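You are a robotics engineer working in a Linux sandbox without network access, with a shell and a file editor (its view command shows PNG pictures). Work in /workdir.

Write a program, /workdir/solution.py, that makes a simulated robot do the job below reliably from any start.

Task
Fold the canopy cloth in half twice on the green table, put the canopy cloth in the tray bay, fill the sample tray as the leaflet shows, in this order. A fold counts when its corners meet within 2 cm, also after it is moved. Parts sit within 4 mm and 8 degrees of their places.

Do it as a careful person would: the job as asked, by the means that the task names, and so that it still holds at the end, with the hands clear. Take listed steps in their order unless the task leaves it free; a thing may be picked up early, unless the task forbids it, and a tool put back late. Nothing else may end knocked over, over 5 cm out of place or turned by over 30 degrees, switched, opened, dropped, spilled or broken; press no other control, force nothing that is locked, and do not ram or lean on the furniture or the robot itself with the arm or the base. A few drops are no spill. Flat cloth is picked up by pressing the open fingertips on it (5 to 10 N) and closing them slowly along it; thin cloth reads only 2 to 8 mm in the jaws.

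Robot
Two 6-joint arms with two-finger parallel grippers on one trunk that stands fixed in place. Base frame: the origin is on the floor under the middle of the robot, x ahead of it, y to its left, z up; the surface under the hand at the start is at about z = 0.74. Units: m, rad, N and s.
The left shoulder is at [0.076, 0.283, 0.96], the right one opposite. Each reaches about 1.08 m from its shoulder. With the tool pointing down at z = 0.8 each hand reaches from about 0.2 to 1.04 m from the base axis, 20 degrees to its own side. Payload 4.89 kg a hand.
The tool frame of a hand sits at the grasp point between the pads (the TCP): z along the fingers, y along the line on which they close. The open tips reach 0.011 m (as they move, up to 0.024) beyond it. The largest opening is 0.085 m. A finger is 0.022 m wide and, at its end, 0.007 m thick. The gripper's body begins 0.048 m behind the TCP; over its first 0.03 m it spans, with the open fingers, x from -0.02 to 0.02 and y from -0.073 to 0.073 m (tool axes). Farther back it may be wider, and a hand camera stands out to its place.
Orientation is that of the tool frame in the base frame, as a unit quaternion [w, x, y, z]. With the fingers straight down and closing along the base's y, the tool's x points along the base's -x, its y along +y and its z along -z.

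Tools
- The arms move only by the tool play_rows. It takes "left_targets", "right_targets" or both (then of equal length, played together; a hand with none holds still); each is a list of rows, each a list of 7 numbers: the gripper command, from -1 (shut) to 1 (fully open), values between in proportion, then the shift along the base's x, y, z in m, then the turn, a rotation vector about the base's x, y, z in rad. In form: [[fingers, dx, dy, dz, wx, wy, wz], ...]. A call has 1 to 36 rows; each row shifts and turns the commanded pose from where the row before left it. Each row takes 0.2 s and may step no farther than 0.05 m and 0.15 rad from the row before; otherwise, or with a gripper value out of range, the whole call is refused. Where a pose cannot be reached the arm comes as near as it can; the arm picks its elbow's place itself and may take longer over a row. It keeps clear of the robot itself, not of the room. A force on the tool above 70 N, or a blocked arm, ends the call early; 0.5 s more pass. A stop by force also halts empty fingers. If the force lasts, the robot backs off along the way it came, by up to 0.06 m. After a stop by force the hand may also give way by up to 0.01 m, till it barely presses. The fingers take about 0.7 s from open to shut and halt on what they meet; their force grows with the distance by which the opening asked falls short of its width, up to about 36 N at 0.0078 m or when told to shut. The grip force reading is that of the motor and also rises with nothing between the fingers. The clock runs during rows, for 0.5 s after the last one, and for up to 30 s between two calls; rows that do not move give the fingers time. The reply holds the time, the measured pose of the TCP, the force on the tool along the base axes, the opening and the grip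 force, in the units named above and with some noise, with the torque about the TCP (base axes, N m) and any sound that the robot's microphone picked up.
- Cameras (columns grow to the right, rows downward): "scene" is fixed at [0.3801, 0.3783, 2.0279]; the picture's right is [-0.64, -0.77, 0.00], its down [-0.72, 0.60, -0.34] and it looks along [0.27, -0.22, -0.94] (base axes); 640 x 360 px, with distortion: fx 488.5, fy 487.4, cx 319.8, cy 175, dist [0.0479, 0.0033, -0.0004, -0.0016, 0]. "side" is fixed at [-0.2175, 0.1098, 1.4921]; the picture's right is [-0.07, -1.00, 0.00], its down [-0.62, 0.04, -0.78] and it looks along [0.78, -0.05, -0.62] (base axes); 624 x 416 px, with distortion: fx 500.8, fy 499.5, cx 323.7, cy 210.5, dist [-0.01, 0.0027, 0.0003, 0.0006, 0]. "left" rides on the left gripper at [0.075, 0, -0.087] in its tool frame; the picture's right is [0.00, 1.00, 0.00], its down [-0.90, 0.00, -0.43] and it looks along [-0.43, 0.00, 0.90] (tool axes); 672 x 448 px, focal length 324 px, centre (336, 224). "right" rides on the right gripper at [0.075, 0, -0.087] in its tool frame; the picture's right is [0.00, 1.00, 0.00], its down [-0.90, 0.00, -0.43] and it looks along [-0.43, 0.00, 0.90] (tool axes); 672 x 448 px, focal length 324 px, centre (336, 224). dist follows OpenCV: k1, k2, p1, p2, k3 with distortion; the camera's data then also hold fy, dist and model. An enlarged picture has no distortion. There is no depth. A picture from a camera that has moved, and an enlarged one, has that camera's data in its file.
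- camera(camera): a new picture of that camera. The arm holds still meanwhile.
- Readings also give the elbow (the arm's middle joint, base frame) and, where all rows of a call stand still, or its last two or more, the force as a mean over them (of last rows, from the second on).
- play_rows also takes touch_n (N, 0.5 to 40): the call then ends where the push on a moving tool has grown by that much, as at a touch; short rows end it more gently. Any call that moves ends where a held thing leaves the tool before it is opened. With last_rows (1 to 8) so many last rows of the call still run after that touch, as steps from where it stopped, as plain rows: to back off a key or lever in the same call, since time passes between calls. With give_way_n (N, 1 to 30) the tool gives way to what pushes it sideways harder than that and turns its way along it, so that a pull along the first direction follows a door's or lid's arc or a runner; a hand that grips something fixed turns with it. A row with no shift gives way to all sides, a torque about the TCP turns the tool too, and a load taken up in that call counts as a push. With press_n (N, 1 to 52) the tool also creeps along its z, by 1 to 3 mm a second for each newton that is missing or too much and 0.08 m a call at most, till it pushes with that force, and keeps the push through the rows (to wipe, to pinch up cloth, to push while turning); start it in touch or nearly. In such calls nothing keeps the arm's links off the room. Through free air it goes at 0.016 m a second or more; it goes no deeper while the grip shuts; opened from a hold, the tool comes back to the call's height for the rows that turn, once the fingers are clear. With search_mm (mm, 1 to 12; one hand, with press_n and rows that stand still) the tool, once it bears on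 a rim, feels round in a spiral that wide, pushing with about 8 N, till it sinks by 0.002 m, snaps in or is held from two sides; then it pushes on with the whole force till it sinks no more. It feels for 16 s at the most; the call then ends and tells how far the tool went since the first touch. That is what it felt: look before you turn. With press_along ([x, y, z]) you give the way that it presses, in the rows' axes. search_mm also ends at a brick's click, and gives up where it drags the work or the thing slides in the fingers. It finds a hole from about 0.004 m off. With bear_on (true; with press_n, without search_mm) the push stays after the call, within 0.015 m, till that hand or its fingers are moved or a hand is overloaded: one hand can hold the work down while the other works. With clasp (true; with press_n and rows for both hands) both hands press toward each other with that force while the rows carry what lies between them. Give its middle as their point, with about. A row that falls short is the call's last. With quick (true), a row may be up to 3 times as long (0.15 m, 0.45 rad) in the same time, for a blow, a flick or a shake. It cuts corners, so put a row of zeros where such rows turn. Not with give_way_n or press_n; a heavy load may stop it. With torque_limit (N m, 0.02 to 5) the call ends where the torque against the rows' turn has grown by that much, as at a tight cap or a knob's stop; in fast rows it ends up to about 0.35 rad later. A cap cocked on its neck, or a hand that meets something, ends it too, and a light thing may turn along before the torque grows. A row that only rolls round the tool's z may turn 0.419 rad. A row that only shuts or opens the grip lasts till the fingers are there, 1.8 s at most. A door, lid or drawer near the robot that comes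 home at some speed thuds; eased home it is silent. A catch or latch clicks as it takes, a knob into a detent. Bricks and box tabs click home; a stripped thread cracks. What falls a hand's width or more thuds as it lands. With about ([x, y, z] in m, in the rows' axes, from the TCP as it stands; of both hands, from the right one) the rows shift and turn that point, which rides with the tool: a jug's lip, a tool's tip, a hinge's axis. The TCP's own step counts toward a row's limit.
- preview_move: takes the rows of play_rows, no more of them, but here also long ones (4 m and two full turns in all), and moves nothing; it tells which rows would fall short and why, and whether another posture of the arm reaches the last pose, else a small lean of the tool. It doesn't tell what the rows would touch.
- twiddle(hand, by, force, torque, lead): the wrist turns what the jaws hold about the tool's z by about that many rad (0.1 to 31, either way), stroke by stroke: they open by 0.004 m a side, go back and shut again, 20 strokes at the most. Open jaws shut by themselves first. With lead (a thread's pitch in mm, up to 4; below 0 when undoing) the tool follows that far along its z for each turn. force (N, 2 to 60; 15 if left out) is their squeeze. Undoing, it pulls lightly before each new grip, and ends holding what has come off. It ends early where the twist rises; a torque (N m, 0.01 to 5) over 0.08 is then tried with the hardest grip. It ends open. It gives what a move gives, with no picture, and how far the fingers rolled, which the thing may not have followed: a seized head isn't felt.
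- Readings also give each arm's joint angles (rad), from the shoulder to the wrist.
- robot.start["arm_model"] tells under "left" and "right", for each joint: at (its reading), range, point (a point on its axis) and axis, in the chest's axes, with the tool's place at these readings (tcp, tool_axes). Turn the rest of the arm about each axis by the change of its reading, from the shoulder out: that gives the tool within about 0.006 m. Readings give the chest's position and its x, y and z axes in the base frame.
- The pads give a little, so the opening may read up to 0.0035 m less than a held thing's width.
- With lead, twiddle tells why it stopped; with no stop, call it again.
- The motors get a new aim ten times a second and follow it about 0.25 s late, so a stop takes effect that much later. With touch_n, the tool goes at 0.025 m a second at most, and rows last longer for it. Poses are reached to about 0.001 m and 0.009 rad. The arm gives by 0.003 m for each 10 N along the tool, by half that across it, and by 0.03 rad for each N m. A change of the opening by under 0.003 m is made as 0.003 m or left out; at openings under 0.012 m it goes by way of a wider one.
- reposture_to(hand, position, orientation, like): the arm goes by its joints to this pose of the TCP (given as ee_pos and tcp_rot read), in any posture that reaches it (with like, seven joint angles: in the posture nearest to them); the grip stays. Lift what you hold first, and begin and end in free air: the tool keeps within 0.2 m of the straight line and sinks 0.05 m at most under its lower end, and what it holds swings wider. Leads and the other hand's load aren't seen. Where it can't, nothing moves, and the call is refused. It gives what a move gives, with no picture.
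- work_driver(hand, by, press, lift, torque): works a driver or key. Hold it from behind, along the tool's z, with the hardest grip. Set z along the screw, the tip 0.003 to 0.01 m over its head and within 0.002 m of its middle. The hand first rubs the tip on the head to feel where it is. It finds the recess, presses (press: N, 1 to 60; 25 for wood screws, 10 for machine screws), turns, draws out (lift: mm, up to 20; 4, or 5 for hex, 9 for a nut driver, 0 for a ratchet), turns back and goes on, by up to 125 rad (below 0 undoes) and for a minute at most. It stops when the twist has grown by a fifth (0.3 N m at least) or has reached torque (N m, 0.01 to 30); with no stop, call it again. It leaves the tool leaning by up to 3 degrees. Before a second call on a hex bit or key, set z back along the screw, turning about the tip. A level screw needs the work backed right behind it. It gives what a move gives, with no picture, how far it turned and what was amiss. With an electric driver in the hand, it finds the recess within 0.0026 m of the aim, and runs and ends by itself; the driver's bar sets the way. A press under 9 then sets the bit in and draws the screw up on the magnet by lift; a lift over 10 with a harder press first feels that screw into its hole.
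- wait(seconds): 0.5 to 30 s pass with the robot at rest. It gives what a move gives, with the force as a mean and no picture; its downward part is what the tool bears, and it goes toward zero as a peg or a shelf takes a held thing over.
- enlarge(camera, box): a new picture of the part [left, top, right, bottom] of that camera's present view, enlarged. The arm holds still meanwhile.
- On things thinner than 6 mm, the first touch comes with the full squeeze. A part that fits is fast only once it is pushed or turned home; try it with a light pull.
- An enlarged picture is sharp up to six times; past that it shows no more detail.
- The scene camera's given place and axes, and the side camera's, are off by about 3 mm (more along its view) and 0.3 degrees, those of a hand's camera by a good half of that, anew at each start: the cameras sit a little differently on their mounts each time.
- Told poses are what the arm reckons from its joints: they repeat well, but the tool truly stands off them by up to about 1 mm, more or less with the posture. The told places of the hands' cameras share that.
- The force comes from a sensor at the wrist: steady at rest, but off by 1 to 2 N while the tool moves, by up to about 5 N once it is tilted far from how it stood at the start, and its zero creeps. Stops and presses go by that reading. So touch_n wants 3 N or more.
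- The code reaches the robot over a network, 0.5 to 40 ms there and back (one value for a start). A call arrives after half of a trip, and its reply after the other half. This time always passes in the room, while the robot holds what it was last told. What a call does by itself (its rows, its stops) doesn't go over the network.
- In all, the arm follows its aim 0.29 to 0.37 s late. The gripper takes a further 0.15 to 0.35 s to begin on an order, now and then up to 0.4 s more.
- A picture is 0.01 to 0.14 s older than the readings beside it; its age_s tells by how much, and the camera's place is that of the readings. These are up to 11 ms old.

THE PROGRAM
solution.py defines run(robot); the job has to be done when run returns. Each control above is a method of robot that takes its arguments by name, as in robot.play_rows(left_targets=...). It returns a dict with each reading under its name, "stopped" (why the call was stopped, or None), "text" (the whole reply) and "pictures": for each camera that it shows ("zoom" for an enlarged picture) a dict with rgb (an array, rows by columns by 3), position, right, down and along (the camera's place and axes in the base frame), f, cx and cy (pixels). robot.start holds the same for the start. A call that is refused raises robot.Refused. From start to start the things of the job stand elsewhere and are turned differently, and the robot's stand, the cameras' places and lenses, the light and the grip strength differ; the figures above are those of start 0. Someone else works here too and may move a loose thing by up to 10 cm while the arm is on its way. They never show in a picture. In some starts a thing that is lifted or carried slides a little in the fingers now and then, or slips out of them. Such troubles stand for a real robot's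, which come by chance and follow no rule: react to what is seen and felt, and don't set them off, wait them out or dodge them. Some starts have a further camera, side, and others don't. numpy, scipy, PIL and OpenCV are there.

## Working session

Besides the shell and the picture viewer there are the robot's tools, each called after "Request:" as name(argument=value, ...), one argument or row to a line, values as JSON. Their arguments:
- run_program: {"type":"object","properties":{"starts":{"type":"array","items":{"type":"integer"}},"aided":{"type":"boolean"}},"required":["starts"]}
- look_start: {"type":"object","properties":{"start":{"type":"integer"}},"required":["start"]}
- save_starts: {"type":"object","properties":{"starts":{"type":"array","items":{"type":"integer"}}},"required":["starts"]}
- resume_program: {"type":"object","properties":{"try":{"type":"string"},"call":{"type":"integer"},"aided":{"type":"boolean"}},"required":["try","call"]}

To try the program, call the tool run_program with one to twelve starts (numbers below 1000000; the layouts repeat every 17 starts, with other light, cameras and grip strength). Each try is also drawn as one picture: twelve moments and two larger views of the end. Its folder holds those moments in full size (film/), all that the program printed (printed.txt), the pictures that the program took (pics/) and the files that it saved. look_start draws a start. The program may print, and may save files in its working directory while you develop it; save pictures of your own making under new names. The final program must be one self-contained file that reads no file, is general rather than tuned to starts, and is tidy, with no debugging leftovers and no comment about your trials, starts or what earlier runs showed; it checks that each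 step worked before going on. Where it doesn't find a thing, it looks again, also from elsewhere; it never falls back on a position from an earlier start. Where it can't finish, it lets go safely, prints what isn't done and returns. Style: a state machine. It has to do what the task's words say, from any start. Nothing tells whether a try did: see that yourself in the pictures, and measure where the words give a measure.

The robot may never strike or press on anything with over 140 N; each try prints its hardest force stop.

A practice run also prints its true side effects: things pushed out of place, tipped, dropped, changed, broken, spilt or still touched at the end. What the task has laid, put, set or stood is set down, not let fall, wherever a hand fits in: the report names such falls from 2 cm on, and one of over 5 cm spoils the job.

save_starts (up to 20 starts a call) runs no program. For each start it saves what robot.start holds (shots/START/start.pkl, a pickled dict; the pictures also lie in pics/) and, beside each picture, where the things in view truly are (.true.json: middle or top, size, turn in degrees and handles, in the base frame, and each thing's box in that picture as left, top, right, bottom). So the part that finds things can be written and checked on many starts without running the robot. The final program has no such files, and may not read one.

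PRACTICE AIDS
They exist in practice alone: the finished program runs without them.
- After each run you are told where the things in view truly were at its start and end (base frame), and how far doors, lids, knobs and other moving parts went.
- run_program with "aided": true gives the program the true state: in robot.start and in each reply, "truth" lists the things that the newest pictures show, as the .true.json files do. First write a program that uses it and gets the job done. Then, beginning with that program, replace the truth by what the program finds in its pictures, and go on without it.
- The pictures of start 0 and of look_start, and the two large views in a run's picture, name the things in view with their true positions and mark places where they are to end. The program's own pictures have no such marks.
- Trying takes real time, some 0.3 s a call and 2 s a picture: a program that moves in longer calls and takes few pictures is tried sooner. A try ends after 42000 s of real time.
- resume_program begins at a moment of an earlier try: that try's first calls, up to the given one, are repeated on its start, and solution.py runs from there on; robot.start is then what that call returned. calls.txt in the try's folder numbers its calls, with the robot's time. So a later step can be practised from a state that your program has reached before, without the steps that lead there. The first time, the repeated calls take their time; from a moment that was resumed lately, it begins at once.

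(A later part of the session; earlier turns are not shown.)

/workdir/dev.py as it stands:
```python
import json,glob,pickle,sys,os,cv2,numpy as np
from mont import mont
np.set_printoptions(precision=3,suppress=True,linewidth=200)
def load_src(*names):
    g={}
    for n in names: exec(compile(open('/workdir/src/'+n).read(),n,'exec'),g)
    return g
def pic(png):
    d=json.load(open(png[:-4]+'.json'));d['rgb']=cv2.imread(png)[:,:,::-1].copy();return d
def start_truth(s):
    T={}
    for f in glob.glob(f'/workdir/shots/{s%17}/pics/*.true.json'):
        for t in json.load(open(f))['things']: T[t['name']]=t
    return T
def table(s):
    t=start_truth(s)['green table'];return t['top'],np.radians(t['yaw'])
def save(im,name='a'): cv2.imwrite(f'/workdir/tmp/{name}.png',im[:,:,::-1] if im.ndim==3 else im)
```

```bash
cd /workdir && cat src/a_base.py
```

```text
import collections
import copy
import functools
import itertools

import cv2
import numpy as np
from scipy import ndimage, optimize
from scipy.spatial.transform import Rotation

HANDS = ("left", "right")
OUTWARD = {"left": -1.0, "right": 1.0}
UP = np.array([0.0, 0.0, 1.0])
FINGERS_DOWN = Rotation.from_quat([0, 1, 0, 0])
JAW_MAX = 0.085
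LENS = np.array([0.075, 0.0, -0.087])
SIGHT = np.array([-0.18, 0.0, 0.984])


# ---------------------------------------------------------------- geometry

def norm(v):
    return float(np.linalg.norm(v))


def unit(v):
    v = np.asarray(v, float)
    return v / max(norm(v), 1e-9)


def wrap(angle, period=2 * np.pi):
    return (angle + period / 2) % period - period / 2


def heading(v):
    return float(np.arctan2(v[1], v[0]))


def toward(angle):
    return np.array([np.cos(angle), np.sin(angle)])


def left_of(v):
    return np.array([-v[1], v[0]])


def turned(v, angle):
    return np.asarray(v) @ np.array([toward(angle), left_of(toward(angle))])


def at(xy, z):
    return np.array([xy[0], xy[1], z], float)


def inside(points, size, centre=(0.0, 0.0)):
    return (np.abs(np.asarray(points)[..., :2] - centre) <= np.asarray(size) / 2).all(-1)


class Frame:
    """A level frame, given by its origin and turn in the frame that it is based on."""

    def __init__(self, origin, yaw):
        self.origin = np.array(origin, float)
        self.yaw = float(yaw)
        self.axes = Rotation.from_euler("z", yaw).as_matrix()

    def to_base(self, p):
        return self.origin + np.asarray(p) @ self.axes.T

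    def from_base(self, p):
        return (np.asarray(p) - self.origin) @ self.axes

    def nudged(self, x, y, yaw, z=0.0):
        return Frame(self.origin + [x, y, z], self.yaw + yaw)


class Pose:
    """A tool pose: place, turn about the upright, and the lean of the fingers.

    With no lean the hand's camera sits opposite to toward(yaw) and the jaws
    close across it. The lean is a level vector: where the fingers point, in rad.
    """

    def __init__(self, p, yaw, lean=(0.0, 0.0)):
        self.p = np.array(p, float)
        self.yaw = float(yaw)
        self.lean = np.array(lean, float)
        tilt = Rotation.from_rotvec([self.lean[1], -self.lean[0], 0.0])
        self.rot = tilt * Rotation.from_rotvec(self.yaw * UP) * FINGERS_DOWN
        self.axes = self.rot.as_matrix()

    @staticmethod
    def of(p, rot):
        z = rot.apply(UP)
        lean = unit(z[:2]) * np.arccos(np.clip(-z[2], -1, 1))
        level = Rotation.from_rotvec([-lean[1], lean[0], 0.0]) * rot
        return Pose(p, heading(level.apply([-1.0, 0, 0])), lean)

    def moved(self, shift):
        return Pose(self.p + shift, self.yaw, self.lean)

    def backed(self, distance):
        return self.moved(-distance * self.axes[:, 2])

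    def placed(self, p):
        return Pose(p, self.yaw, self.lean)

    def blend(self, other, s):
        return Pose(self.p + s * (other.p - self.p), self.yaw + s * (other.yaw - self.yaw),
                    self.lean + s * (other.lean - self.lean))


class View:
    """A picture with its camera's data, in a given frame."""

    def __init__(self, picture, frame):
        self.rgb = np.asarray(picture["rgb"])
        self.height, self.width = self.rgb.shape[:2]
        self.eye = frame.from_base(picture["position"])
        axes = np.array([picture[k] for k in ("right", "down", "along")], float) @ frame.axes
        self.axes = Rotation.from_matrix(axes).as_matrix()
        self.focal = np.array([picture["f"], picture.get("fy", picture["f"])], float)
        self.centre = np.array([picture["cx"], picture["cy"]], float) - 0.5
        self.dist = np.array(picture.get("dist", np.zeros(5)), float)
        self.free = np.pad(np.ones((self.height - 4, self.width - 4), np.uint8), 2)

    def remounted(self, error):
        """The same picture from a camera that is shifted and turned by error, in its own axes."""
        view = copy.copy(self)
        view.eye = self.eye + error[:3] @ self.axes
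        view.axes = Rotation.from_rotvec(error[3:]).as_matrix() @ self.axes
        return view

    def _bend(self, n):
        k1, k2, p1, p2, k3 = self.dist[:5]
        x, y = n[..., 0], n[..., 1]
        r2 = np.minimum(x * x + y * y, 3.0)
        k = 1 + r2 * (k1 + r2 * (k2 + r2 * k3))
        return np.stack([x * k + 2 * p1 * x * y + p2 * (r2 + 2 * x * x),
                         y * k + p1 * (r2 + 2 * y * y) + 2 * p2 * x * y], -1)

    def pixel(self, points):
        c = (np.asarray(points, float) - self.eye) @ self.axes.T
        n = c[..., :2] / np.maximum(c[..., 2:], 1e-4)
        return (self._bend(n) if self.dist.any() else n) * self.focal + self.centre

    def ray(self, pixels):
        seen = (np.asarray(pixels, float) - self.centre) / self.focal
        n = seen
        if self.dist.any():
            for _ in range(6):
                n = n + seen - self._bend(n)
        return np.concatenate([n, np.ones_like(n[..., :1])], -1) @ self.axes

    def ground(self, pixels, z=0.0):
        ray = self.ray(pixels)
        return self.eye + ray * ((z - self.eye[2]) / ray[..., 2:])

    def shows(self, points):
        uv = np.round(np.clip(self.pixel(points), 0, [self.width - 1, self.height - 1])).astype(int)
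        return self.free[uv[..., 1], uv[..., 0]] > 0

    def frames(self, points):
        """Whether all the points lie well before the camera, and some of them in its picture."""
        size = np.array([self.width, self.height])
        return ((points - self.eye) @ self.axes[2]).min() > 0.07 and inside(self.pixel(points), size, size / 2).any()

    def without(self, things):
        """The same picture, in which these things count as not seen."""
        view = copy.copy(self)
        view.free = self.free.copy()
        for thing in things:
            view.hide(thing.points())
        return view

    def box(self, points):
        """The part of the picture to enlarge for these points."""
        uv = self.pixel(points)
        size = np.array([self.width, self.height])
        half = size / 2 * np.clip((np.ptp(uv, axis=0) / size).max(), 1 / 6, 1)
        centre = np.clip((uv.min(0) + uv.max(0)) / 2, half, size - half)
        return [*(centre - half), *(centre + half)]

    def hide(self, points):
        """Marks what lies behind the hull of these points as not seen."""
        points = points[(points - self.eye) @ self.axes[2] > 0.01]
        if len(points) > 2:
            hull = cv2.convexHull(np.clip(self.pixel(points), -9999, 9999).astype(np.int32))
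            cv2.fillConvexPoly(self.free, hull, 0)
            cv2.polylines(self.free, [hull], True, 0, int(self.focal[0] / 30))

    def sample(self, points, image=None):
        """The picture's values at a 2-D array of points; 0 outside of it."""
        uv = np.clip(self.pixel(points), -9, 9999).astype(np.float32)
        return cv2.remap(self.rgb if image is None else image, uv[..., 0], uv[..., 1], cv2.INTER_LINEAR)


class Grid:
    """A raster over the table: columns along x, rows along y."""

    def __init__(self, low, high, step):
        self.low, self.step = np.array(low, float), step
        self.size = np.round((np.array(high) - self.low) / step).astype(int) + 1

    def points(self, z=0.0):
        x, y = np.meshgrid(*(self.low[k] + self.step * np.arange(self.size[k]) for k in (0, 1)))
        return np.stack([x, y, np.full_like(x, z)], -1)

    def cell(self, xy):
        return (np.asarray(xy)[..., :2] - self.low) / self.step

    def place(self, cells):
        return self.low + self.step * np.asarray(cells)

    def read(self, image, xy):
        cells = self.cell(xy)
        return ndimage.map_coordinates(image, [cells[..., 1], cells[..., 0]], order=1, output=float)


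class Block:
    """Something in the way: an upright prism over a rectangle with round corners."""

    def __init__(self, centre, size, top, yaw=0.0, radius=0.0):
        self.centre, self.half = np.array(centre[:2], float), np.array(size, float) / 2
        self.top, self.radius = top, radius
        self.axes = np.array([toward(yaw), left_of(toward(yaw))])

    def beside(self, points):
        out = np.abs((points[..., :2] - self.centre) @ self.axes.T) - self.half
        return np.linalg.norm(np.maximum(out, 0), axis=-1) + np.minimum(out.max(-1), 0) - self.radius

    def points(self):
        corners = self.centre + (self.half + self.radius) * [[1, 1], [1, -1], [-1, -1], [-1, 1]] @ self.axes
        return np.array([at(xy, z) for xy in corners for z in (0.0, self.top)])

    def gap(self, points):
        beside, above = self.beside(points), points[..., 2] - self.top
        return np.hypot(np.maximum(beside, 0), np.maximum(above, 0)) + np.minimum(np.maximum(beside, above), 0)


# ---------------------------------------------------------------- the robot

def finger_length(opening):
    """How far the fingertips reach beyond the TCP."""
    return float(np.interp(opening, [0, 0.045, 0.065, JAW_MAX], [0.0235, 0.0225, 0.019, 0.012]))


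@functools.lru_cache(64)
def hand_outline(opening):
    """Points on the outside of the fingers, and of the rest of the hand, in tool axes."""
    def skin(profile):
        rings = np.vstack([np.linspace(a, b, 5) for a, b in zip(profile, profile[1:])])
        return np.vstack([rings * [x, y, 1] for x in (-1, 0, 1) for y in (-1, 1)])

    half, tip = opening / 2, finger_length(opening)
    knuckle = 0.061 + 0.1 * opening, -0.061 - 0.29 * opening
    fingers = skin([(0.011, half, tip - 0.037), (0.011, half, tip), (0.011, half + 0.007, tip),
                    (0.008, half + 0.013, tip - 0.006), (0.008, half + 0.013, tip - 0.036)])
    body = skin([(0.014, half + 0.014, tip - 0.038), (0.014, half + 0.031, tip - 0.045),
                 (0.014, *knuckle), (0.037, 0.03, -0.1), (0.037, 0.03, -0.15)])
    palm = skin([(0.019, 0.0, -0.047), (0.019, 0.025, -0.047)])
    camera = [(x, y, z) for x, z in ((0.088, -0.082), (0.066, -0.092), (0.097, -0.103), (-0.052, -0.082))
              for y in (-0.013, 0.013)]
    return fingers, np.vstack([body, palm, camera])


Posture = collections.namedtuple("Posture", "stretch pitch roll spine")


class Arm:
    """What one arm can reach, from the robot's own model of it."""

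    THICK = np.array([0.07] * 7 + [0.06, 0.06, 0.05])

    def __init__(self, start, hand):
        model = start["arm_model"][hand]
        point = np.array(model["point"]) + start["chest position"]
        tcp = np.array(model["tcp"]) + start["chest position"]
        across = np.array(model["axis"][1])
        self.root = at(point[0], point[1][2])
        self.upper = norm(np.cross(point[3] - point[1], across))
        self.fore = norm(np.cross(point[4] - point[3], across))
        self.offset = float((point[5] - point[0]) @ across)
        self.wrist = float((point[6] - point[5]) @ np.cross(across, UP))
        self.tool = norm(np.cross(tcp - point[5], model["axis"][5]))

    def posture(self, p, axes):
        """The share of its length that the arm stretches, the wrist's pitch and roll, and points along the arm."""
        x, _, z = axes.T
        head = p - self.tool * z
        bearing = self.bearing(head)
        ahead = at(toward(bearing), 0)
        outward = unit(np.cross(z, np.cross(UP, ahead)))
        wrist = head - self.wrist * outward
        far, high = (wrist - self.root) @ ahead, wrist[2] - self.root[2]
        span = np.hypot(far, high)
        rise = np.arctan2(high, far) + np.arccos(np.clip(
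            (self.upper ** 2 + span ** 2 - self.fore ** 2) / (2 * self.upper * span), -1, 1))
        elbow = self.root + self.upper * (np.cos(rise) * ahead + np.sin(rise) * UP)
        end = self.root + far * ahead + high * UP
        spine = np.vstack([np.linspace(elbow, end, 6), (end + wrist) / 2, wrist, wrist - 0.03 * outward, head])
        roll = np.arctan2(np.cross(-x, outward) @ z, -x @ outward)
        pitch = heading([(end - elbow)[2], (end - elbow) @ ahead]) % (2 * np.pi) + heading([outward @ ahead, outward[2]])
        return Posture(float(span / (self.upper + self.fore)), pitch, float(roll), spine)

    def bearing(self, p):
        w = p - self.root
        return heading(w) - float(np.arcsin(np.clip(self.offset / max(norm(w[:2]), 1e-6), -1, 1)))


class Rig:
    """Moves and pictures, in the frame of the work place."""

    STRETCH = 0.978
    PITCH = 4.68
    ROLL = 2.9
    FLOORS = ("table", "plate")

    def __init__(self, robot):
        self.robot = robot
        self.last = robot.start
        self.arms = {hand: Arm(robot.start, hand) for hand in HANDS}
        self.jaws = {hand: JAW_MAX for hand in HANDS}
        self.frame = Frame([0, 0, 0], 0)
        self.mounts = {hand: np.zeros(6) for hand in HANDS}
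        self.blocks = {}

    def call(self, control, **arguments):
        reply = getattr(self.robot, control)(**arguments)
        if "left_ee_pos" in reply:
            self.last = reply
        return reply

    def view(self, camera, box=None):
        """A new picture, or that part of it enlarged."""
        if box is None:
            picture = self.call("camera", camera=camera)["pictures"][camera]
        else:
            picture = self.call("enlarge", camera=camera, box=[int(round(v)) for v in box])["pictures"]["zoom"]
        view = View(picture, self.frame)
        if camera in HANDS:
            pose = self.pose(camera)
            fingers, body = hand_outline(self.width(camera))
            for part in (fingers, body[body[:, 0] < 0.02]):
                for side in (-1, 1):
                    view.hide(pose.p + part[part[:, 1] * side >= 0] @ pose.axes.T)
            view = view.remounted(self.mounts[camera])
        return view

    def wait(self, seconds):
        self.call("wait", seconds=seconds)

    def width(self, hand):
        return self.last[hand + "_width"]

    def force(self, hand):
        return np.array(self.last[hand + "_contact_force"]) @ self.frame.axes

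    def pose(self, hand):
        w, x, y, z = self.last[hand + "_tcp_rot"]
        rot = Rotation.from_euler("z", -self.frame.yaw) * Rotation.from_quat([x, y, z, w])
        return Pose.of(self.frame.from_base(self.last[hand + "_ee_pos"]), rot)

    def tip(self, hand):
        pose = self.pose(hand)
        return pose.p + finger_length(self.width(hand)) * pose.axes[:, 2]

    def posture(self, hand, pose):
        posture = self.arms[hand].posture(self.frame.to_base(pose.p), self.frame.axes @ pose.axes)
        return posture._replace(spine=self.frame.from_base(posture.spine))

    def bearing(self, hand, p):
        """The yaw at which the hand at p has its camera toward the arm."""
        return self.arms[hand].bearing(self.frame.to_base(p)) - self.frame.yaw

    def reaches(self, hand, pose):
        posture = self.posture(hand, pose)
        return posture.stretch <= self.STRETCH and posture.pitch <= self.PITCH and abs(posture.roll) <= self.ROLL

    def balls(self, hand, pose, opening):
        """Middles and radii of balls that stand for the arm, the hand and, last, the fingers."""
        fingers, body = (pose.p + points @ pose.axes.T for points in hand_outline(opening))
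        return np.vstack([self.posture(hand, pose).spine, body, fingers]), np.pad(Arm.THICK, (0, len(body) + len(fingers)))

    def room(self, hand, pose, opening=0.0, without=()):
        """The least gap between the hand or its arm and the known things; fingers may touch what is worked on."""
        (points, thick), fingers = self.balls(hand, pose, opening), len(hand_outline(opening)[0])
        return min((float((block.gap(points) - thick)[:-fingers if name in self.FLOORS else None].min())
                    for name, block in self.blocks.items() if name not in without), default=1.0)

    def room_along(self, hand, path):
        """The least room on the way from where the hand is through these poses."""
        poses = [self.unwound(hand, pose) for pose in [self.pose(hand), *path]]
        return min(self.room(hand, a.blend(b, s), self.jaws[hand])
                   for a, b in zip(poses, poses[1:]) for s in np.linspace(0.1, 1, 10))

    def apart(self, poses, opening=0.0):
        """The least gap between the two arms at these poses."""
        (left, thick), (right, _) = (self.balls(hand, poses[hand], opening) for hand in HANDS)
        return float((np.linalg.norm(left[:, None] - right, axis=-1) - thick[:, None] - thick).min())

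    def tipped(self, hand, tip, yaw, lean=(0.0, 0.0), way=None, opening=0.0, most=1.1):
        """The pose with the fingertips at tip that leans no farther along way than the reach needs, or None."""
        way = toward(self.bearing(hand, tip)) if way is None else way
        for more in np.arange(0.0, most, 0.04):
            pose = Pose(tip, yaw, np.asarray(lean) + more * way)
            pose = pose.moved(-finger_length(opening) * pose.axes[:, 2])
            if self.reaches(hand, pose):
                return pose
        return None

    def facing(self, hand, target, distance, yaw=None, sight=SIGHT, pitch=0.0):
        """The steepest pose from which the hand's camera has the target along sight, in the tool's axes."""
        way = self.bearing(hand, target)
        yaw = way if yaw is None else yaw
        for lean in np.arange(0.0, 1.1, 0.05):
            pose = Pose(target, yaw, pitch * toward(yaw) + lean * toward(way))
            pose = pose.moved(-pose.axes @ (LENS + distance * sight))
            if self.reaches(hand, pose):
                break
        return pose

    def unwound(self, hand, pose):
        """The pose with its yaw counted the way that the wrist can roll."""
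        bearing = self.bearing(hand, pose.p)
        return Pose(pose.p, bearing + wrap(pose.yaw - bearing), pose.lean)

    def move(self, paths, speed=0.22, turn=0.7, jaws=None, **options):
        """Takes each hand through its list of poses, both in step; True unless it was stopped."""
        for hand, opening in (jaws or {}).items():
            self.jaws[hand] = opening
        paths = {hand: [self.unwound(hand, pose) for pose in [self.pose(hand)] + list(path)]
                 for hand, path in paths.items()}
        legs = len(next(iter(paths.values()))) - 1
        spans = [max(max(norm(p[k + 1].p - p[k].p) / speed,
                         (abs(p[k + 1].yaw - p[k].yaw) + norm(p[k + 1].lean - p[k].lean)) / turn, 1e-6)
                     for p in paths.values()) for k in range(legs)]
        ends = np.concatenate([[0], np.cumsum(spans)])
        count = int(np.ceil(ends[-1] / 0.2))
        pace = np.ones(count) if count < 3 else np.array([0.35, 0.75] + [1.0] * (count - 2) + [0.7, 0.3])
        marks = np.interp(np.cumsum(pace) / pace.sum() * ends[-1], ends, np.arange(legs + 1))
        rows = {}
        for hand, path in paths.items():
            poses = [path[0]]
            for mark in marks:
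                k = min(int(mark), legs - 1)
                poses.append(path[k].blend(path[k + 1], mark - k))
            rows[hand] = [self.row(hand, b.p - a.p, (b.rot * a.rot.inv()).as_rotvec())
                          for a, b in zip(poses, poses[1:])]
        return self.play(rows, **options)

    def insist(self, paths, **options):
        """A move that goes on to its last poses if it was stopped only because something left a hand."""
        if not self.move(paths, **options) and "left the tool" in self.last["text"]:
            self.move({hand: path[-1:] for hand, path in paths.items()}, **options)

    def go(self, hand, *poses, jaws=None, **options):
        return self.move({hand: poses}, jaws=None if jaws is None else {hand: jaws}, **options)

    def rest(self, hand):
        """A pose in which the hand is out of the other's way."""
        root = self.frame.from_base(self.arms[hand].root)[:2]
        p = at(root + 0.48 * unit([0.6 * OUTWARD[hand], -0.15] - root), 0.3)
        return self.tipped(hand, p, self.bearing(hand, p))

    def make_way(self, hand, pose, jaws=None):
        """Takes the hand to a pose in free air, and the other hand to its rest."""
        other = HANDS[hand == "left"]
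        paths = {hand: [pose]}
        if norm(self.pose(other).p - self.rest(other).p) > 0.02:
            paths[other] = [self.rest(other)]
            if norm((self.pose(other).p - pose.p)[:2]) < 0.25:
                self.move({other: paths.pop(other)})
        return self.move(paths, jaws=None if jaws is None else {hand: jaws})

    def row(self, hand, shift=(0, 0, 0), spin=(0, 0, 0), jaws=None):
        opening = self.jaws[hand] if jaws is None else jaws
        command = np.clip(2 * opening / JAW_MAX - 1, -1, 1)
        return [float(v) for v in (command, *self.frame.axes @ shift, *self.frame.axes @ spin)]

    def play(self, rows, **options):
        count = len(next(iter(rows.values())))
        for first in range(0, count, 36):
            part = {hand + "_targets": r[first:first + 36] for hand, r in rows.items()}
            reply = self.call("play_rows", **part, **options)
            if reply["stopped"] or "out of reach" in reply["text"]:
                return False
        return True

    def set_jaws(self, jaws):
        self.jaws.update(jaws)
        self.play({hand: [self.row(hand)] for hand in jaws})
```

```bash
cd /workdir && cat src/f_fill.py
```

```text
# ---------------------------------------------------------------- handling the parts

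class Grip(collections.namedtuple("Grip", "yaw pitch height bite width opening")):
    """The hand on a part: how far up its axis the pads are, how far the fingertips go past that, and the jaws."""

    SQUEEZE = 0.011

    def on(self, part):
        pose = Pose(part.placed(self.height * UP), self.yaw, self.pitch * toward(self.yaw))
        return pose.backed(finger_length(self.width) - self.bite)


# A part's next move: the grip where it is, the grip at the goal, the part at the goal, and whether that is its socket.
Move = collections.namedtuple("Move", "start end goal seats")


class Planner:
    """Chooses how a part is taken, where it goes, and by which way."""

    HAND = "right"
    CLEAR, GAP, BITE = 0.1, 0.02, 0.012

    def __init__(self, rig, tray):
        self.rig, self.tray = rig, tray

    def home(self, part):
        """A copy of the part in its socket."""
        return part.standing(self.tray.place(SOCKETS[part.socket][0], FLOOR))

    def hover(self, pose):
        return pose.backed(self.CLEAR / -pose.axes[2, 2])

    def sunk(self, part, grip):
        """How deep the fingertips would be in the table or the plate."""
        pose = grip.on(part)
        fingers = pose.p + hand_outline(grip.width)[0] @ pose.axes.T
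        return -min(self.rig.blocks[name].gap(fingers).min() for name in Rig.FLOORS)

    def _room(self, part, grip):
        """The least gap for the open hand on and over the part, up to 1 cm, or -1 if it does not reach there."""
        rig, pose = self.rig, grip.on(part)
        poses = [pose, pose.moved(self.CLEAR * UP), self.hover(pose)]
        if not all(rig.reaches(self.HAND, pose) for pose in poses):
            return -1.0
        return min(0.01, *(rig.room(self.HAND, pose, grip.opening, [part.name]) for pose in poses))

    def _grips(self, part, yaws, pitches, depths, width, opening):
        """(merit, grip) for each yaw and pitch that has room, at the first (height, bite) that stays off the floor."""
        rig, now = self.rig, self.rig.pose(self.HAND)
        roll, bearing = wrap(now.yaw - rig.bearing(self.HAND, now.p)), rig.bearing(self.HAND, part.foot)
        for yaw in yaws:
            for pitch in pitches:
                grips = (Grip(yaw, pitch, *depth, width, min(opening, JAW_MAX)) for depth in depths)
                grip = next((grip for grip in grips if self.sunk(part, grip) < -0.001), None)
                room = self._room(part, grip) if grip else -1.0
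                if room > 0.0012:
                    yield room + 0.5 * grip.bite - 0.001 * abs(wrap(yaw - bearing) - roll), grip

    def move(self, part):
        """The move that brings the part nearest to being seated, or None."""
        if part.upright():
            any_yaw = self.rig.bearing(self.HAND, part.foot) + np.radians(np.arange(0, 360, 7.5))
            if part.kind is not KINDS["handle"] or part.turn is None:
                return self._move_upright(part, any_yaw)
            off_button = part.turn + np.radians(np.add.outer([0, 180], [0, 15, -15, 30, -30, 38, -38, 44, -44]).ravel())
            return self._move_upright(part, off_button) or self._move_upright(part, any_yaw)
        options = itertools.chain(self._across(part, 0.0, 0.013), self._endwise(part), *(
            self._across(part, askew, spare) for spare in (0.013, 0.005) for askew in (0.01, 0.25, -0.25, 0.5, -0.5, 0.7, -0.7)))
        return self._to_free_spot(part, options)

    def _move_upright(self, part, yaws):
        rig, kind, goal = self.rig, part.kind, self.home(part)
        bearings = [rig.bearing(self.HAND, foot) for foot in (part.foot, goal.foot)]
        depths = [(kind.hold + self.BITE, bite) for bite in (self.BITE, 0.009, 0.006)]
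        socket_room = functools.cache(lambda grip: self._room(goal, grip) if self.sunk(goal, grip) < 0.0075 else -1.0)
        direct, other = [], []
        for spare, lean in itertools.product((0.01, 0.006), [*np.arange(0.0, 0.55, 0.1), *np.arange(0.6, 0.97, 0.04)]):
            if direct and max(merit for merit, _ in direct) > 0.024 - 0.03 * lean or other and spare < 0.01 and not lean:
                break
            for merit, grip in self._grips(part, yaws, {lean, -lean}, depths, kind.width, kind.width + spare):
                other.append((merit - 0.03 * lean, grip))
                for yaw in self._socket_yaws(part, grip.yaw):
                    end = grip._replace(yaw=yaw, opening=kind.width + 0.005)
                    if socket_room(end) > 0.0005:
                        twist = abs(wrap(yaw - bearings[1]) - wrap(grip.yaw - bearings[0]))
                        direct.append((other[-1][0] + socket_room(end) - 0.0005 * twist, Move(grip, end, goal, True)))
        if direct:
            return max(direct, key=lambda option: option[0])[1]
        return self._to_free_spot(part, [(grip, grip.pitch, None) for _, grip in sorted(other, reverse=True)])

    def _socket_yaws(self, part, yaw):
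        """The yaws at the socket that turn the part as the leaflet shows, if it is taken at this yaw."""
        period = part.kind.period
        if period is None or part.turn is None:
            return self.tray.frame.yaw + np.radians(np.arange(0, 360, 15))
        return yaw + self.tray.frame.yaw + BUTTON_HEADING - part.turn + np.arange(0, 2 * np.pi - 0.01, period)

    def _across(self, part, askew, spare):
        """Options for a toppled part with the jaws on its sides: first to stand it up, then to lay it elsewhere."""
        kind, axis = part.kind, part.axes[:, 2]
        yaws = heading(axis) + askew + np.radians(np.arange(0, 360, 30 if axis[2] < -0.98 else 180))
        opening = 2 * kind.radius / np.cos(askew) + 0.03 * abs(askew) + spare
        standing, laying = [], []
        for most in (0.008, 0.004):
            depths = list(itertools.product((kind.waist, kind.hold + self.BITE), np.arange(most, -0.001, -0.002)))
            for merit, grip in self._grips(part, yaws, np.arange(-1.0, 1.01, 0.1), depths, kind.width, opening):
                side = np.copysign(1.0, axis[:2] @ toward(grip.yaw))
                for options, rest, way in [(laying, np.pi / 2, np.pi * (side < 0))] + [(standing, 0.0, None)] * (abs(askew) < 0.1):
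                    pitch = grip.pitch + side * (part.tilt() - rest)
                    if abs(pitch) < 1.05:
                        options.append((merit - 0.02 * (grip.pitch ** 2 + pitch ** 2), (grip, pitch, way)))
        for options in (standing, laying):
            yield from (option for _, option in sorted(options, key=lambda entry: -entry[0]))

    def _endwise(self, part):
        """Options for laying a lying part elsewhere with the jaws on its ends."""
        kind, axis = part.kind, part.axes[:, 2]
        yaws = heading(axis) + np.array([0.5, -0.5] if abs(axis[2]) < 0.25 else []) * np.pi
        depths = [(kind.height / 2, bite) for bite in (0.01, 0.006, 0.003)]
        grips = self._grips(part, yaws, np.arange(-0.8, 0.81, 0.1), depths, kind.height, kind.height + 0.012)
        for _, grip in sorted(grips, key=lambda entry: 0.02 * entry[1].pitch ** 2 - entry[0]):
            yield grip, grip.pitch, heading(axis) - grip.yaw

    def aside(self, part, move):
        """The move that stands a held part on the table instead, or None."""
        return self._to_free_spot(part, [(move.start._replace(yaw=move.end.yaw), move.end.pitch, None)])

    def _free_spots(self, part):
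        """Clear places near the part and its socket, where the hand can come from any side."""
        rig, found = self.rig, []
        spots = Grid([-0.1, FRONT + 0.05], [TABLE[0] / 2 - 0.05, 0.05], 0.02).points().reshape(-1, 3)
        space = np.min([block.beside(spots) for name, block in rig.blocks.items() if name not in ("table", part.name)], 0)
        cost = sum(np.linalg.norm(spots - foot, axis=1) for foot in (part.foot, self.home(part).foot)) / 2
        cost += 3 * np.maximum(rig.blocks["table"].beside(spots), -0.1) - 10 * np.minimum(space, 0.06 if part.upright() else 0.08)
        for k in np.argsort(cost):
            bearing = rig.bearing(self.HAND, spots[k])
            far = at(spots[k, :2] + 0.02 * toward(bearing), 0.18)
            if space[k] > part.kind.radius + 0.015 and all(norm(spots[k] - spot) > 0.045 for spot in found) \
                    and all(rig.reaches(self.HAND, Pose(far, bearing + turn)) for turn in (-2, 0, 2)):
                found.append(spots[k])
                if len(found) == 8:
                    break
        return found

    def _can_raise(self, part):
        """Whether the hand has room to take the lying part slantwise from its top, as it must to stand it up."""
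        kind = part.kind
        return self._room(part, Grip(heading(-part.axes[:, 2]), 0.7, kind.waist, 0.0, kind.width, 2 * kind.radius + 0.013)) > 0.008

    def _to_free_spot(self, part, options):
        """The first option that has room at a free spot, or None.

        An option is a grip, the pitch at the end, and where the part then points, from the hand's yaw;
        None for that if it stands. It is laid with its top toward the robot, from where it is easy to stand up.
        """
        spots = self._free_spots(part)
        for grip, pitch, way in options:
            for spot in spots:
                roll, most = (grip.yaw - self.rig.bearing(self.HAND, part.foot), 180) if way is None else (np.pi - way, 60)
                for turn in sorted(np.radians(np.arange(-most, most + 1, 20)), key=abs):
                    end, goal = grip._replace(yaw=self.rig.bearing(self.HAND, spot) + roll + turn, pitch=pitch), part.standing(spot)
                    if way is not None:
                        goal = part.posed(at(spot, part.kind.radius), Rotation.from_euler("yz", [np.pi / 2, end.yaw + way]).as_matrix())
                    if self.sunk(goal, end) > -0.001:
                        break
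                    if self._room(goal, end) > 0.006 and (way is None or self._can_raise(goal)):
                        return Move(grip, end, goal, False)
        return None

    def _track(self, part, start, end):
        """Four points over the table, joined by a way that keeps off tall things, the cloth and the edges."""
        rig, grid = self.rig, Grid(-TABLE / 2 - 0.1, TABLE / 2 + 0.1, 0.01)
        points = grid.points()
        ground = np.max([block.top * (block.beside(points) < (0.08 if name == "leaflet" else part.kind.radius + 0.018))
                         for name, block in rig.blocks.items() if name != part.name], 0)
        root = rig.frame.from_base(rig.arms[self.HAND].root)[:2]
        beyond = np.linalg.norm(points[..., :2] - root, axis=-1) - max(norm(start - root), norm(end - root), 0.75)
        toll = 1 + (ground / 0.025) ** 2 + 20 * inside(self.tray.frame.from_base(points), BAY_SIZE + 0.04, BAY)
        toll += 300 * np.maximum(rig.blocks["table"].beside(points) + 0.06, 0) + 3000 * np.maximum(beyond, 0)
        best, chance = np.linspace(start, end, 4), np.random.default_rng(0)
        for spread in (0.1, 0.05, 0.02, 0.01):
            tracks = best + np.pad(spread * chance.standard_normal((300, 2, 2)), ((1, 0), (1, 1), (0, 0)))
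            tolls = grid.read(toll, np.linspace(tracks[:, :-1], tracks[:, 1:], 30)).mean(0)
            best = tracks[(tolls * np.linalg.norm(np.diff(tracks, axis=1), axis=-1)).sum(1).argmin()]
        return best

    def _within_reach(self, pose):
        """The pose, leaning outward as far as the arm's length calls for."""
        outward = toward(self.rig.bearing(self.HAND, pose.p))
        poses = (Pose(pose.p, pose.yaw, pose.lean + more * outward) for more in np.arange(0.0, 1.5, 0.04))
        return next((pose for pose in poses if self.rig.posture(self.HAND, pose).stretch <= Rig.STRETCH + 0.005), pose)

    def _clear(self, part, load, width, pose):
        """The pose at the height where the load has a gap under it and the hand has room, and that room."""
        points = pose.p + load @ pose.axes.T
        rise = max(block.top - points[(block.beside(points) < 0.01) | (name == "table"), 2].min(initial=1.0)
                   for name, block in self.rig.blocks.items() if name not in (part.name, "leaflet"))
        pose = pose.moved((rise + self.GAP) * UP)
        while True:
            room = self.rig.room(self.HAND, pose, width, [part.name])
            if room > 0.01 or (pose.p + load @ pose.axes.T)[:, 2].min() > self.CLEAR:
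                return pose, min(room, 0.01)
            pose = pose.moved(0.01 * UP)

    def way(self, part, move):
        """Poses that carry the held part to over its goal, never far over what lies beneath it."""
        rig = self.rig
        start, end = (rig.unwound(self.HAND, pose) for pose in (rig.pose(self.HAND), move.end.on(move.goal)))
        load = (move.goal.points() - end.p) @ end.axes
        track = self._track(part, start.p[:2], end.p[:2])
        along = np.cumsum([0, *np.linalg.norm(np.diff(track, axis=0), axis=1)])
        turns = np.array([[start.yaw, start.lean @ toward(start.yaw)], [end.yaw, move.end.pitch]])
        steps = np.linspace(0, 1, 2 + int(along[-1] / 0.015 + np.abs(turns[1] - turns[0]).sum() / 0.2))
        ways, top = [], min(start.p[2], end.p[2]) + self.CLEAR
        for going, turning in ((steps, steps), (1.5 * steps, 2 * steps - 1), (1.5 * steps - 0.5, 2 * steps)):
            places = np.column_stack([np.interp(going * along[-1], along, track[:, k]) for k in (0, 1)])
            angles = turns[0] + np.clip(turning, 0, 1)[:, None] * (turns[1] - turns[0])
            plain = [Pose(at(xy, top), yaw, pitch * toward(yaw)) for xy, (yaw, pitch) in zip(places, angles)]
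            poses, rooms = zip(*[self._clear(part, load, move.end.width, self._within_reach(pose)) for pose in plain])
            heights = ndimage.grey_dilation([pose.p[2] for pose in poses], structure=[-0.05, -0.025, 0, 0, 0, -0.025, -0.05], mode="nearest")
            poses = [pose.placed(at(pose.p, z)) for pose, z in zip(poses, heights)]
            ways.append((min(rooms) - 0.005 * max(norm(a.lean - b.lean) for a, b in zip(poses, plain)), poses))
            if ways[-1][0] >= 0.01:
                break
        return max(ways, key=lambda way: way[0])[1]


class Filler:
    """Looks at the parts, takes them from the table and sets them into their sockets."""

    HAND = Planner.HAND
    SLANTED = np.array([-0.47, 0.0, 0.883])

    def __init__(self, rig, tray):
        self.rig, self.tray = rig, tray
        self.planner = Planner(rig, tray)
        self.parts = [Part(*step) for step in LEAFLET]
        self.wide = None

    def note_places(self):
        """Brings the things that the arms keep clear of up to date."""
        frame, blocks = self.tray.frame, {name: self.rig.blocks[name] for name in ("table", "leaflet")}
        blocks["plate"] = Block(frame.origin, TRAY, PLATE, frame.yaw)
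        for k, side in enumerate(np.array([(1, 0), (-1, 0), (0, 1), (0, -1)])):
            blocks[f"rim {k}"] = Block(self.tray.place(side * (TRAY / 2 - 0.003)), np.where(side, 0.006, TRAY), RIM, frame.yaw)
        for part in self.parts:
            if part.seated:
                part.take_pose(self.planner.home(part))
            if part.foot is not None:
                blocks[part.name] = part.block()
        self.rig.blocks = blocks

    def besides(self, part):
        """Everything that may hide the part."""
        return [other for other in self.parts if other is not part and other.foot is not None] + [self.rig.blocks["leaflet"]]

    def travel(self, pose, jaws):
        """Takes the empty hand to a pose over the parts, round the leaflet if that is in the way."""
        rig, start = self.rig, self.rig.pose(self.HAND)
        rig.jaws[self.HAND], top = jaws, max(start.p[2], pose.p[2])
        ways = [[pose]] + [[end.placed([end.p[0] + aside, min(end.p[1], front), top + rise]) for end in (start, pose)] + [pose]
                           for aside, front, rise in ((0.0, 1.0, 0.0), (0.02, -0.03, 0.0), (0.07, -0.05, 0.03))]
        rig.go(self.HAND, *max(ways, key=lambda way: min(rig.room_along(self.HAND, way), 0.02)))

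    # -- looking

    def survey(self, spots):
        rig, views = self.rig, []
        for spot in spots:
            bearing = rig.bearing(self.HAND, at(spot, 0))
            self.travel(rig.facing(self.HAND, at(spot, 0), 0.45, np.pi * (np.cos(bearing) < 0)), JAW_MAX)
            views.append(rig.view(self.HAND))
        return views

    def see_tray(self, view, afresh=False):
        """Brings the tray's place up to date; False if the view does not show it."""
        view = view.without([part for part in self.parts if part.foot is not None])
        found = self.tray.follow(view, (0.006, 0.003, 0.0015), 18) or afresh and self.tray.search(view)
        self.note_places()
        return found

    def _close_up(self, part, spare):
        """Tints of an enlarged picture of the part and of so much around it."""
        self.wide = self.rig.view(self.HAND)
        box = self.wide.box((part.points()[:, None] + spare * np.vstack([np.eye(3), -np.eye(3)])).reshape(-1, 3))
        return Tints(self.rig.view(self.HAND, box), self.tray, self.besides(part))

    def sight(self, part, grip):
        """Measures an upright part from over it; False if it does not show so there."""
        self.travel(self.planner.hover(grip.on(part)), grip.opening)
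        tints = self._close_up(part, 0.009)
        fit, score = max((part.fitted(part.covers([tints]), reaches, Part.SLIDING)
                          for reaches in ((0.01, 0.005, 0.002), (0.004, 0.002))), key=lambda fit: fit[1])
        part.take_pose(fit)
        return score > (0.15 if part.colour == "silver" else 0.33) and part.read_turn(tints.view)

    def crowded(self, part):
        """Whether the last picture shows something unknown beside the part."""
        things = self.besides(part) + [part, self.tray.block()]
        return Tints(self.wide, self.tray, things).strange_area(part.foot, 0.07) > 0.00015

    def is_home(self, part):
        off = part.foot - self.planner.home(part).foot
        if not part.upright() or norm(off[:2]) > 0.005 or abs(off[2]) > 0.006:
            return False
        return part.kind is not KINDS["handle"] or abs(wrap(part.turn - self.tray.frame.yaw - BUTTON_HEADING)) < np.radians(5)

    def _look_from(self, part, yaw, pitch=0.0):
        rig, bearing = self.rig, self.rig.bearing(self.HAND, part.middle())
        poses = [rig.facing(self.HAND, part.middle(), distance, bearing + np.clip(wrap(yaw + turn - bearing), -2.4, 2.4), self.SLANTED, pitch)
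                 for distance in (0.27, 0.33, 0.42, 0.55) for turn in (0.0, 0.5, -0.5)]
        self.travel(max(poses, key=lambda pose: min(rig.room(self.HAND, pose, JAW_MAX), 0.025)), JAW_MAX)
        return self._close_up(part, 0.055 - part.kind.radius)

    def examine(self, part):
        """Looks at the part from three sides to find how it stands or lies; False if it is not there."""
        bearing = self.rig.bearing(self.HAND, part.middle())
        sights = [self._look_from(part, bearing + turn) for turn in (-2.0, 0.0, 2.0)]
        if part.examine(sights, self.tray) < 0.25:
            return False
        if part.kind is KINDS["handle"]:
            if part.axes[:, 2] @ at(-toward(bearing), 1.5) < 0:
                part.take_pose(part.inverted())
            end = sights[1] if part.upright() else self._look_from(part, heading(-part.axes[:, 2]), 0.35)
            if not part.read_turn(end.view):
                part.take_pose(part.inverted())
        if part.upright():
            floors = np.array([FLOOR, PLATE] if self.tray.block().beside(part.foot) < 0 else [0.0])
            part.take_pose(part.standing(at(part.middle(), floors[np.abs(floors - part.foot[2]).argmin()])))
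            part.read_turn(sights[1].view)
        return True

    # -- the moves

    def holds(self, grip):
        return -Grip.SQUEEZE + 0.002 < self.rig.width(self.HAND) - grip.width < 0.009

    def pick(self, part, grip):
        """Closes the jaws on the part; False if the hand meets something first or finds nothing."""
        rig, pose = self.rig, grip.on(part)
        self.travel(pose.moved(Planner.CLEAR * UP), grip.opening)
        rig.go(self.HAND, pose.placed(at(pose.p, part.points()[:, 2].max() + 0.035)))
        if not rig.go(self.HAND, pose, touch_n=5):
            return False
        rig.set_jaws({self.HAND: grip.width - Grip.SQUEEZE})
        return self.holds(grip)

    def carry(self, part, move):
        """Lifts the held part and takes it to over its goal; False if the hand is stopped or has lost it."""
        first, *way = self.planner.way(part, move)
        return all(self.rig.go(self.HAND, *poses, speed=0.12) and self.holds(move.end) for poses in ([first], way))

    def let_go(self, grip):
        rig = self.rig
        rig.set_jaws({self.HAND: grip.opening})
        pose = rig.pose(self.HAND)
        rig.go(self.HAND, pose.moved(0.03 * UP), speed=0.06)
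        rig.go(self.HAND, pose.moved(Planner.CLEAR * UP))

    def release(self, grip):
        """Opens the hand where it is, after lowering what it may still hold until that touches."""
        if self.rig.jaws[self.HAND] < grip.width and self.holds(grip):
            self.rig.go(self.HAND, self.rig.pose(self.HAND).moved(-0.15 * UP), touch_n=3)
        self.let_go(grip)

    def lower(self, move):
        """Brings the held part straight down to its goal, or until it touches."""
        rig, pose, height = self.rig, move.end.on(move.goal), self.rig.pose(self.HAND).p[2]
        if rig.go(self.HAND, pose.placed(at(pose.p, height)), pose.placed(at(pose.p, min(height, pose.p[2] + 0.03))), speed=0.1):
            rig.go(self.HAND, pose.moved(-0.004 * UP), touch_n=3)

    def _dab(self, pose):
        """Lifts the held part and brings it down to a little under this pose; True if nothing bears it there."""
        rig = self.rig
        rig.go(self.HAND, rig.pose(self.HAND).moved(0.006 * UP), speed=0.03)
        unloaded = rig.force(self.HAND)[2]
        rig.go(self.HAND, pose.moved(0.004 * UP), pose.moved(-0.0015 * UP), speed=0.01)
        return rig.force(self.HAND)[2] < unloaded + 1.5

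    def insert(self, move, spacing):
        """Lowers the held part into its socket; False if it does not go in.

        A part that is rubbed along the rim tips in the jaws, so the socket is sought by dabs so far apart instead.
        """
        rig, seat = self.rig, move.end.on(move.goal)
        entered = seat.p[2] + max(self.planner.sunk(move.goal, move.end) + 0.0035, (PLATE - FLOOR) / 2)
        places = (seat.p[:2] + ring * spacing * toward(4 * np.pi * k / count) for ring, count in ((1, 5), (2, 11)) for k in range(count))
        self.lower(move)
        while self.holds(move.end) and rig.pose(self.HAND).p[2] > entered:
            rig.play({self.HAND: [rig.row(self.HAND)] * 12}, press_along=[0.0, 0.0, -1.0], press_n=7, give_way_n=2)
            height = rig.pose(self.HAND).p[2]
            if height > entered and not any(self._dab(seat.placed(at(place, height))) for place in places):
                return False
        return self.holds(move.end)
```

```bash
cd /workdir && cat fake2.py | head -70; wc -l fake.py fake3.py
```

```text
# dry run with a rendered flat scene: python3 fake2.py START...
from fake import *
g={};exec(compile(open('/workdir/solution.py').read(),'solution.py','exec'),g)
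FLAW=os.environ.get("FLAW");K1=os.environ.get("K1");TOP=int(os.environ.get('TOP',3));os.chdir('/workdir/tmp')
for n in map(int,sys.argv[1:]):
    F=g['Frame'](*table(n));TF=g['Frame']([.225,-.118,0],0);box=[None]
    def render(d):
        v=g['View'](d,F);u=np.stack(np.meshgrid(np.arange(672),np.arange(448)),-1);ins=g['inside'];P=v.ground(u);im=np.zeros((448,672,3),np.uint8)+70
        im[ins(P,(1.2,.68))]=(110,150,105);im[ins(P,(.42,.3),(.11,.26))]=220
        Q=TF.from_base(v.ground(u,.018));im[ins(Q,(.212,.37))]=(60,63,72);im[ins(Q,(.2,.182),(0,-.0875))]=130
        for c,r in g['SOCKETS']: im[np.linalg.norm(Q[...,:2]-c,axis=-1)<r]=50
        now=getattr(J,'now','')
        sc=J.scooper
        c,sz={'inspect_strip':((-.05,-.26),(.28,.14)),'inspect_edge':(sc.goal(),(.14,sc.depth)),'fold_again':(sc.goal(),(.14,sc.depth)),'stow':(sc.goal(),(.14,sc.depth)),'inspect_packet':((sc.x,-.26),(.14,.14)),'pat_packet':((sc.x,-.26),(.14,.14)),'inspect_bay':((.225,-.026),(.14,.14))}.get(now,((-.05,-.17),(.28,.28) if J.tries['spread']>1 else (.2,.26)))
        m=ins(P,sz,c)
        if now=='choose_fold' and K1 and v.eye[0]<-.05: m=ins(v.ground(u,.006),sz,c)
        if sz[0]==.28 and sz[1]==.28 and FLAW and not J.tries["turn over"] and now=='inspect_flat': m&=np.abs(P[...,:2]-c).sum(-1)<.255
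        im[m]=(35,50,120);im[m&(np.abs((P[...,:2]-c+np.array(sz)/2-.022+.028)%.056-.028)<.006).any(-1)]=(70,115,175);return cv2.GaussianBlur(im,(0,0),.7)
    fk=Fake(n,render);fk.st['left_width']=fk.st['right_width']=.085
    old=fk.play_rows
    def pr(**k):
        r=old(**k)
        for h in ('left','right'):
            fk.st[h+'_width']=r[h+'_width']=max(r[h+'_width'],.004)
            if h+'_targets' in k:
                J.rig.last=r;p=J.rig.pose(h)
                if J.rig.frame.yaw and not J.rig.reaches(h,p): print('   unreachable',J.now,h,p.p,np.array(J.rig.posture(h,p)[:3]))
        if J.rig.frame.yaw:
            a=J.rig.apart({h:J.rig.pose(h) for h in ('left','right')})
            if a<.03: print('   apart',J.now,round(a,3),J.rig.tip('left').round(2))
        return r
    fk.play_rows=pr
    g['Folder'].corner_height=(lambda s,sh,k,f=g['PlainFolder'].corner_height:(print('  h',k,round(f(s,sh,k)*1000,1),round(s.rig.room('left',s.rig.pose('left'),.085),3),end=''),.001 if k==TOP else .007)[1]);J=g['DJob'](fk);J.rig.T={};print('start',n);J.run(stop=('survey',));print(round(fk.st['time']),'s',J.rig.n,'calls',{k:(b.centre-b.half).round(2).tolist() for k,b in J.rig.blocks.items() if k in('leaflet 0','tray')})
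  42 fake.py
  40 fake3.py
  82 total
```

```bash
cd /workdir && rm -rf src_061 && cp -r src src_061 && cp solution.py solution_061.py.txt && grep -c "pickle\|open(" solution.py
```

```text
0
```

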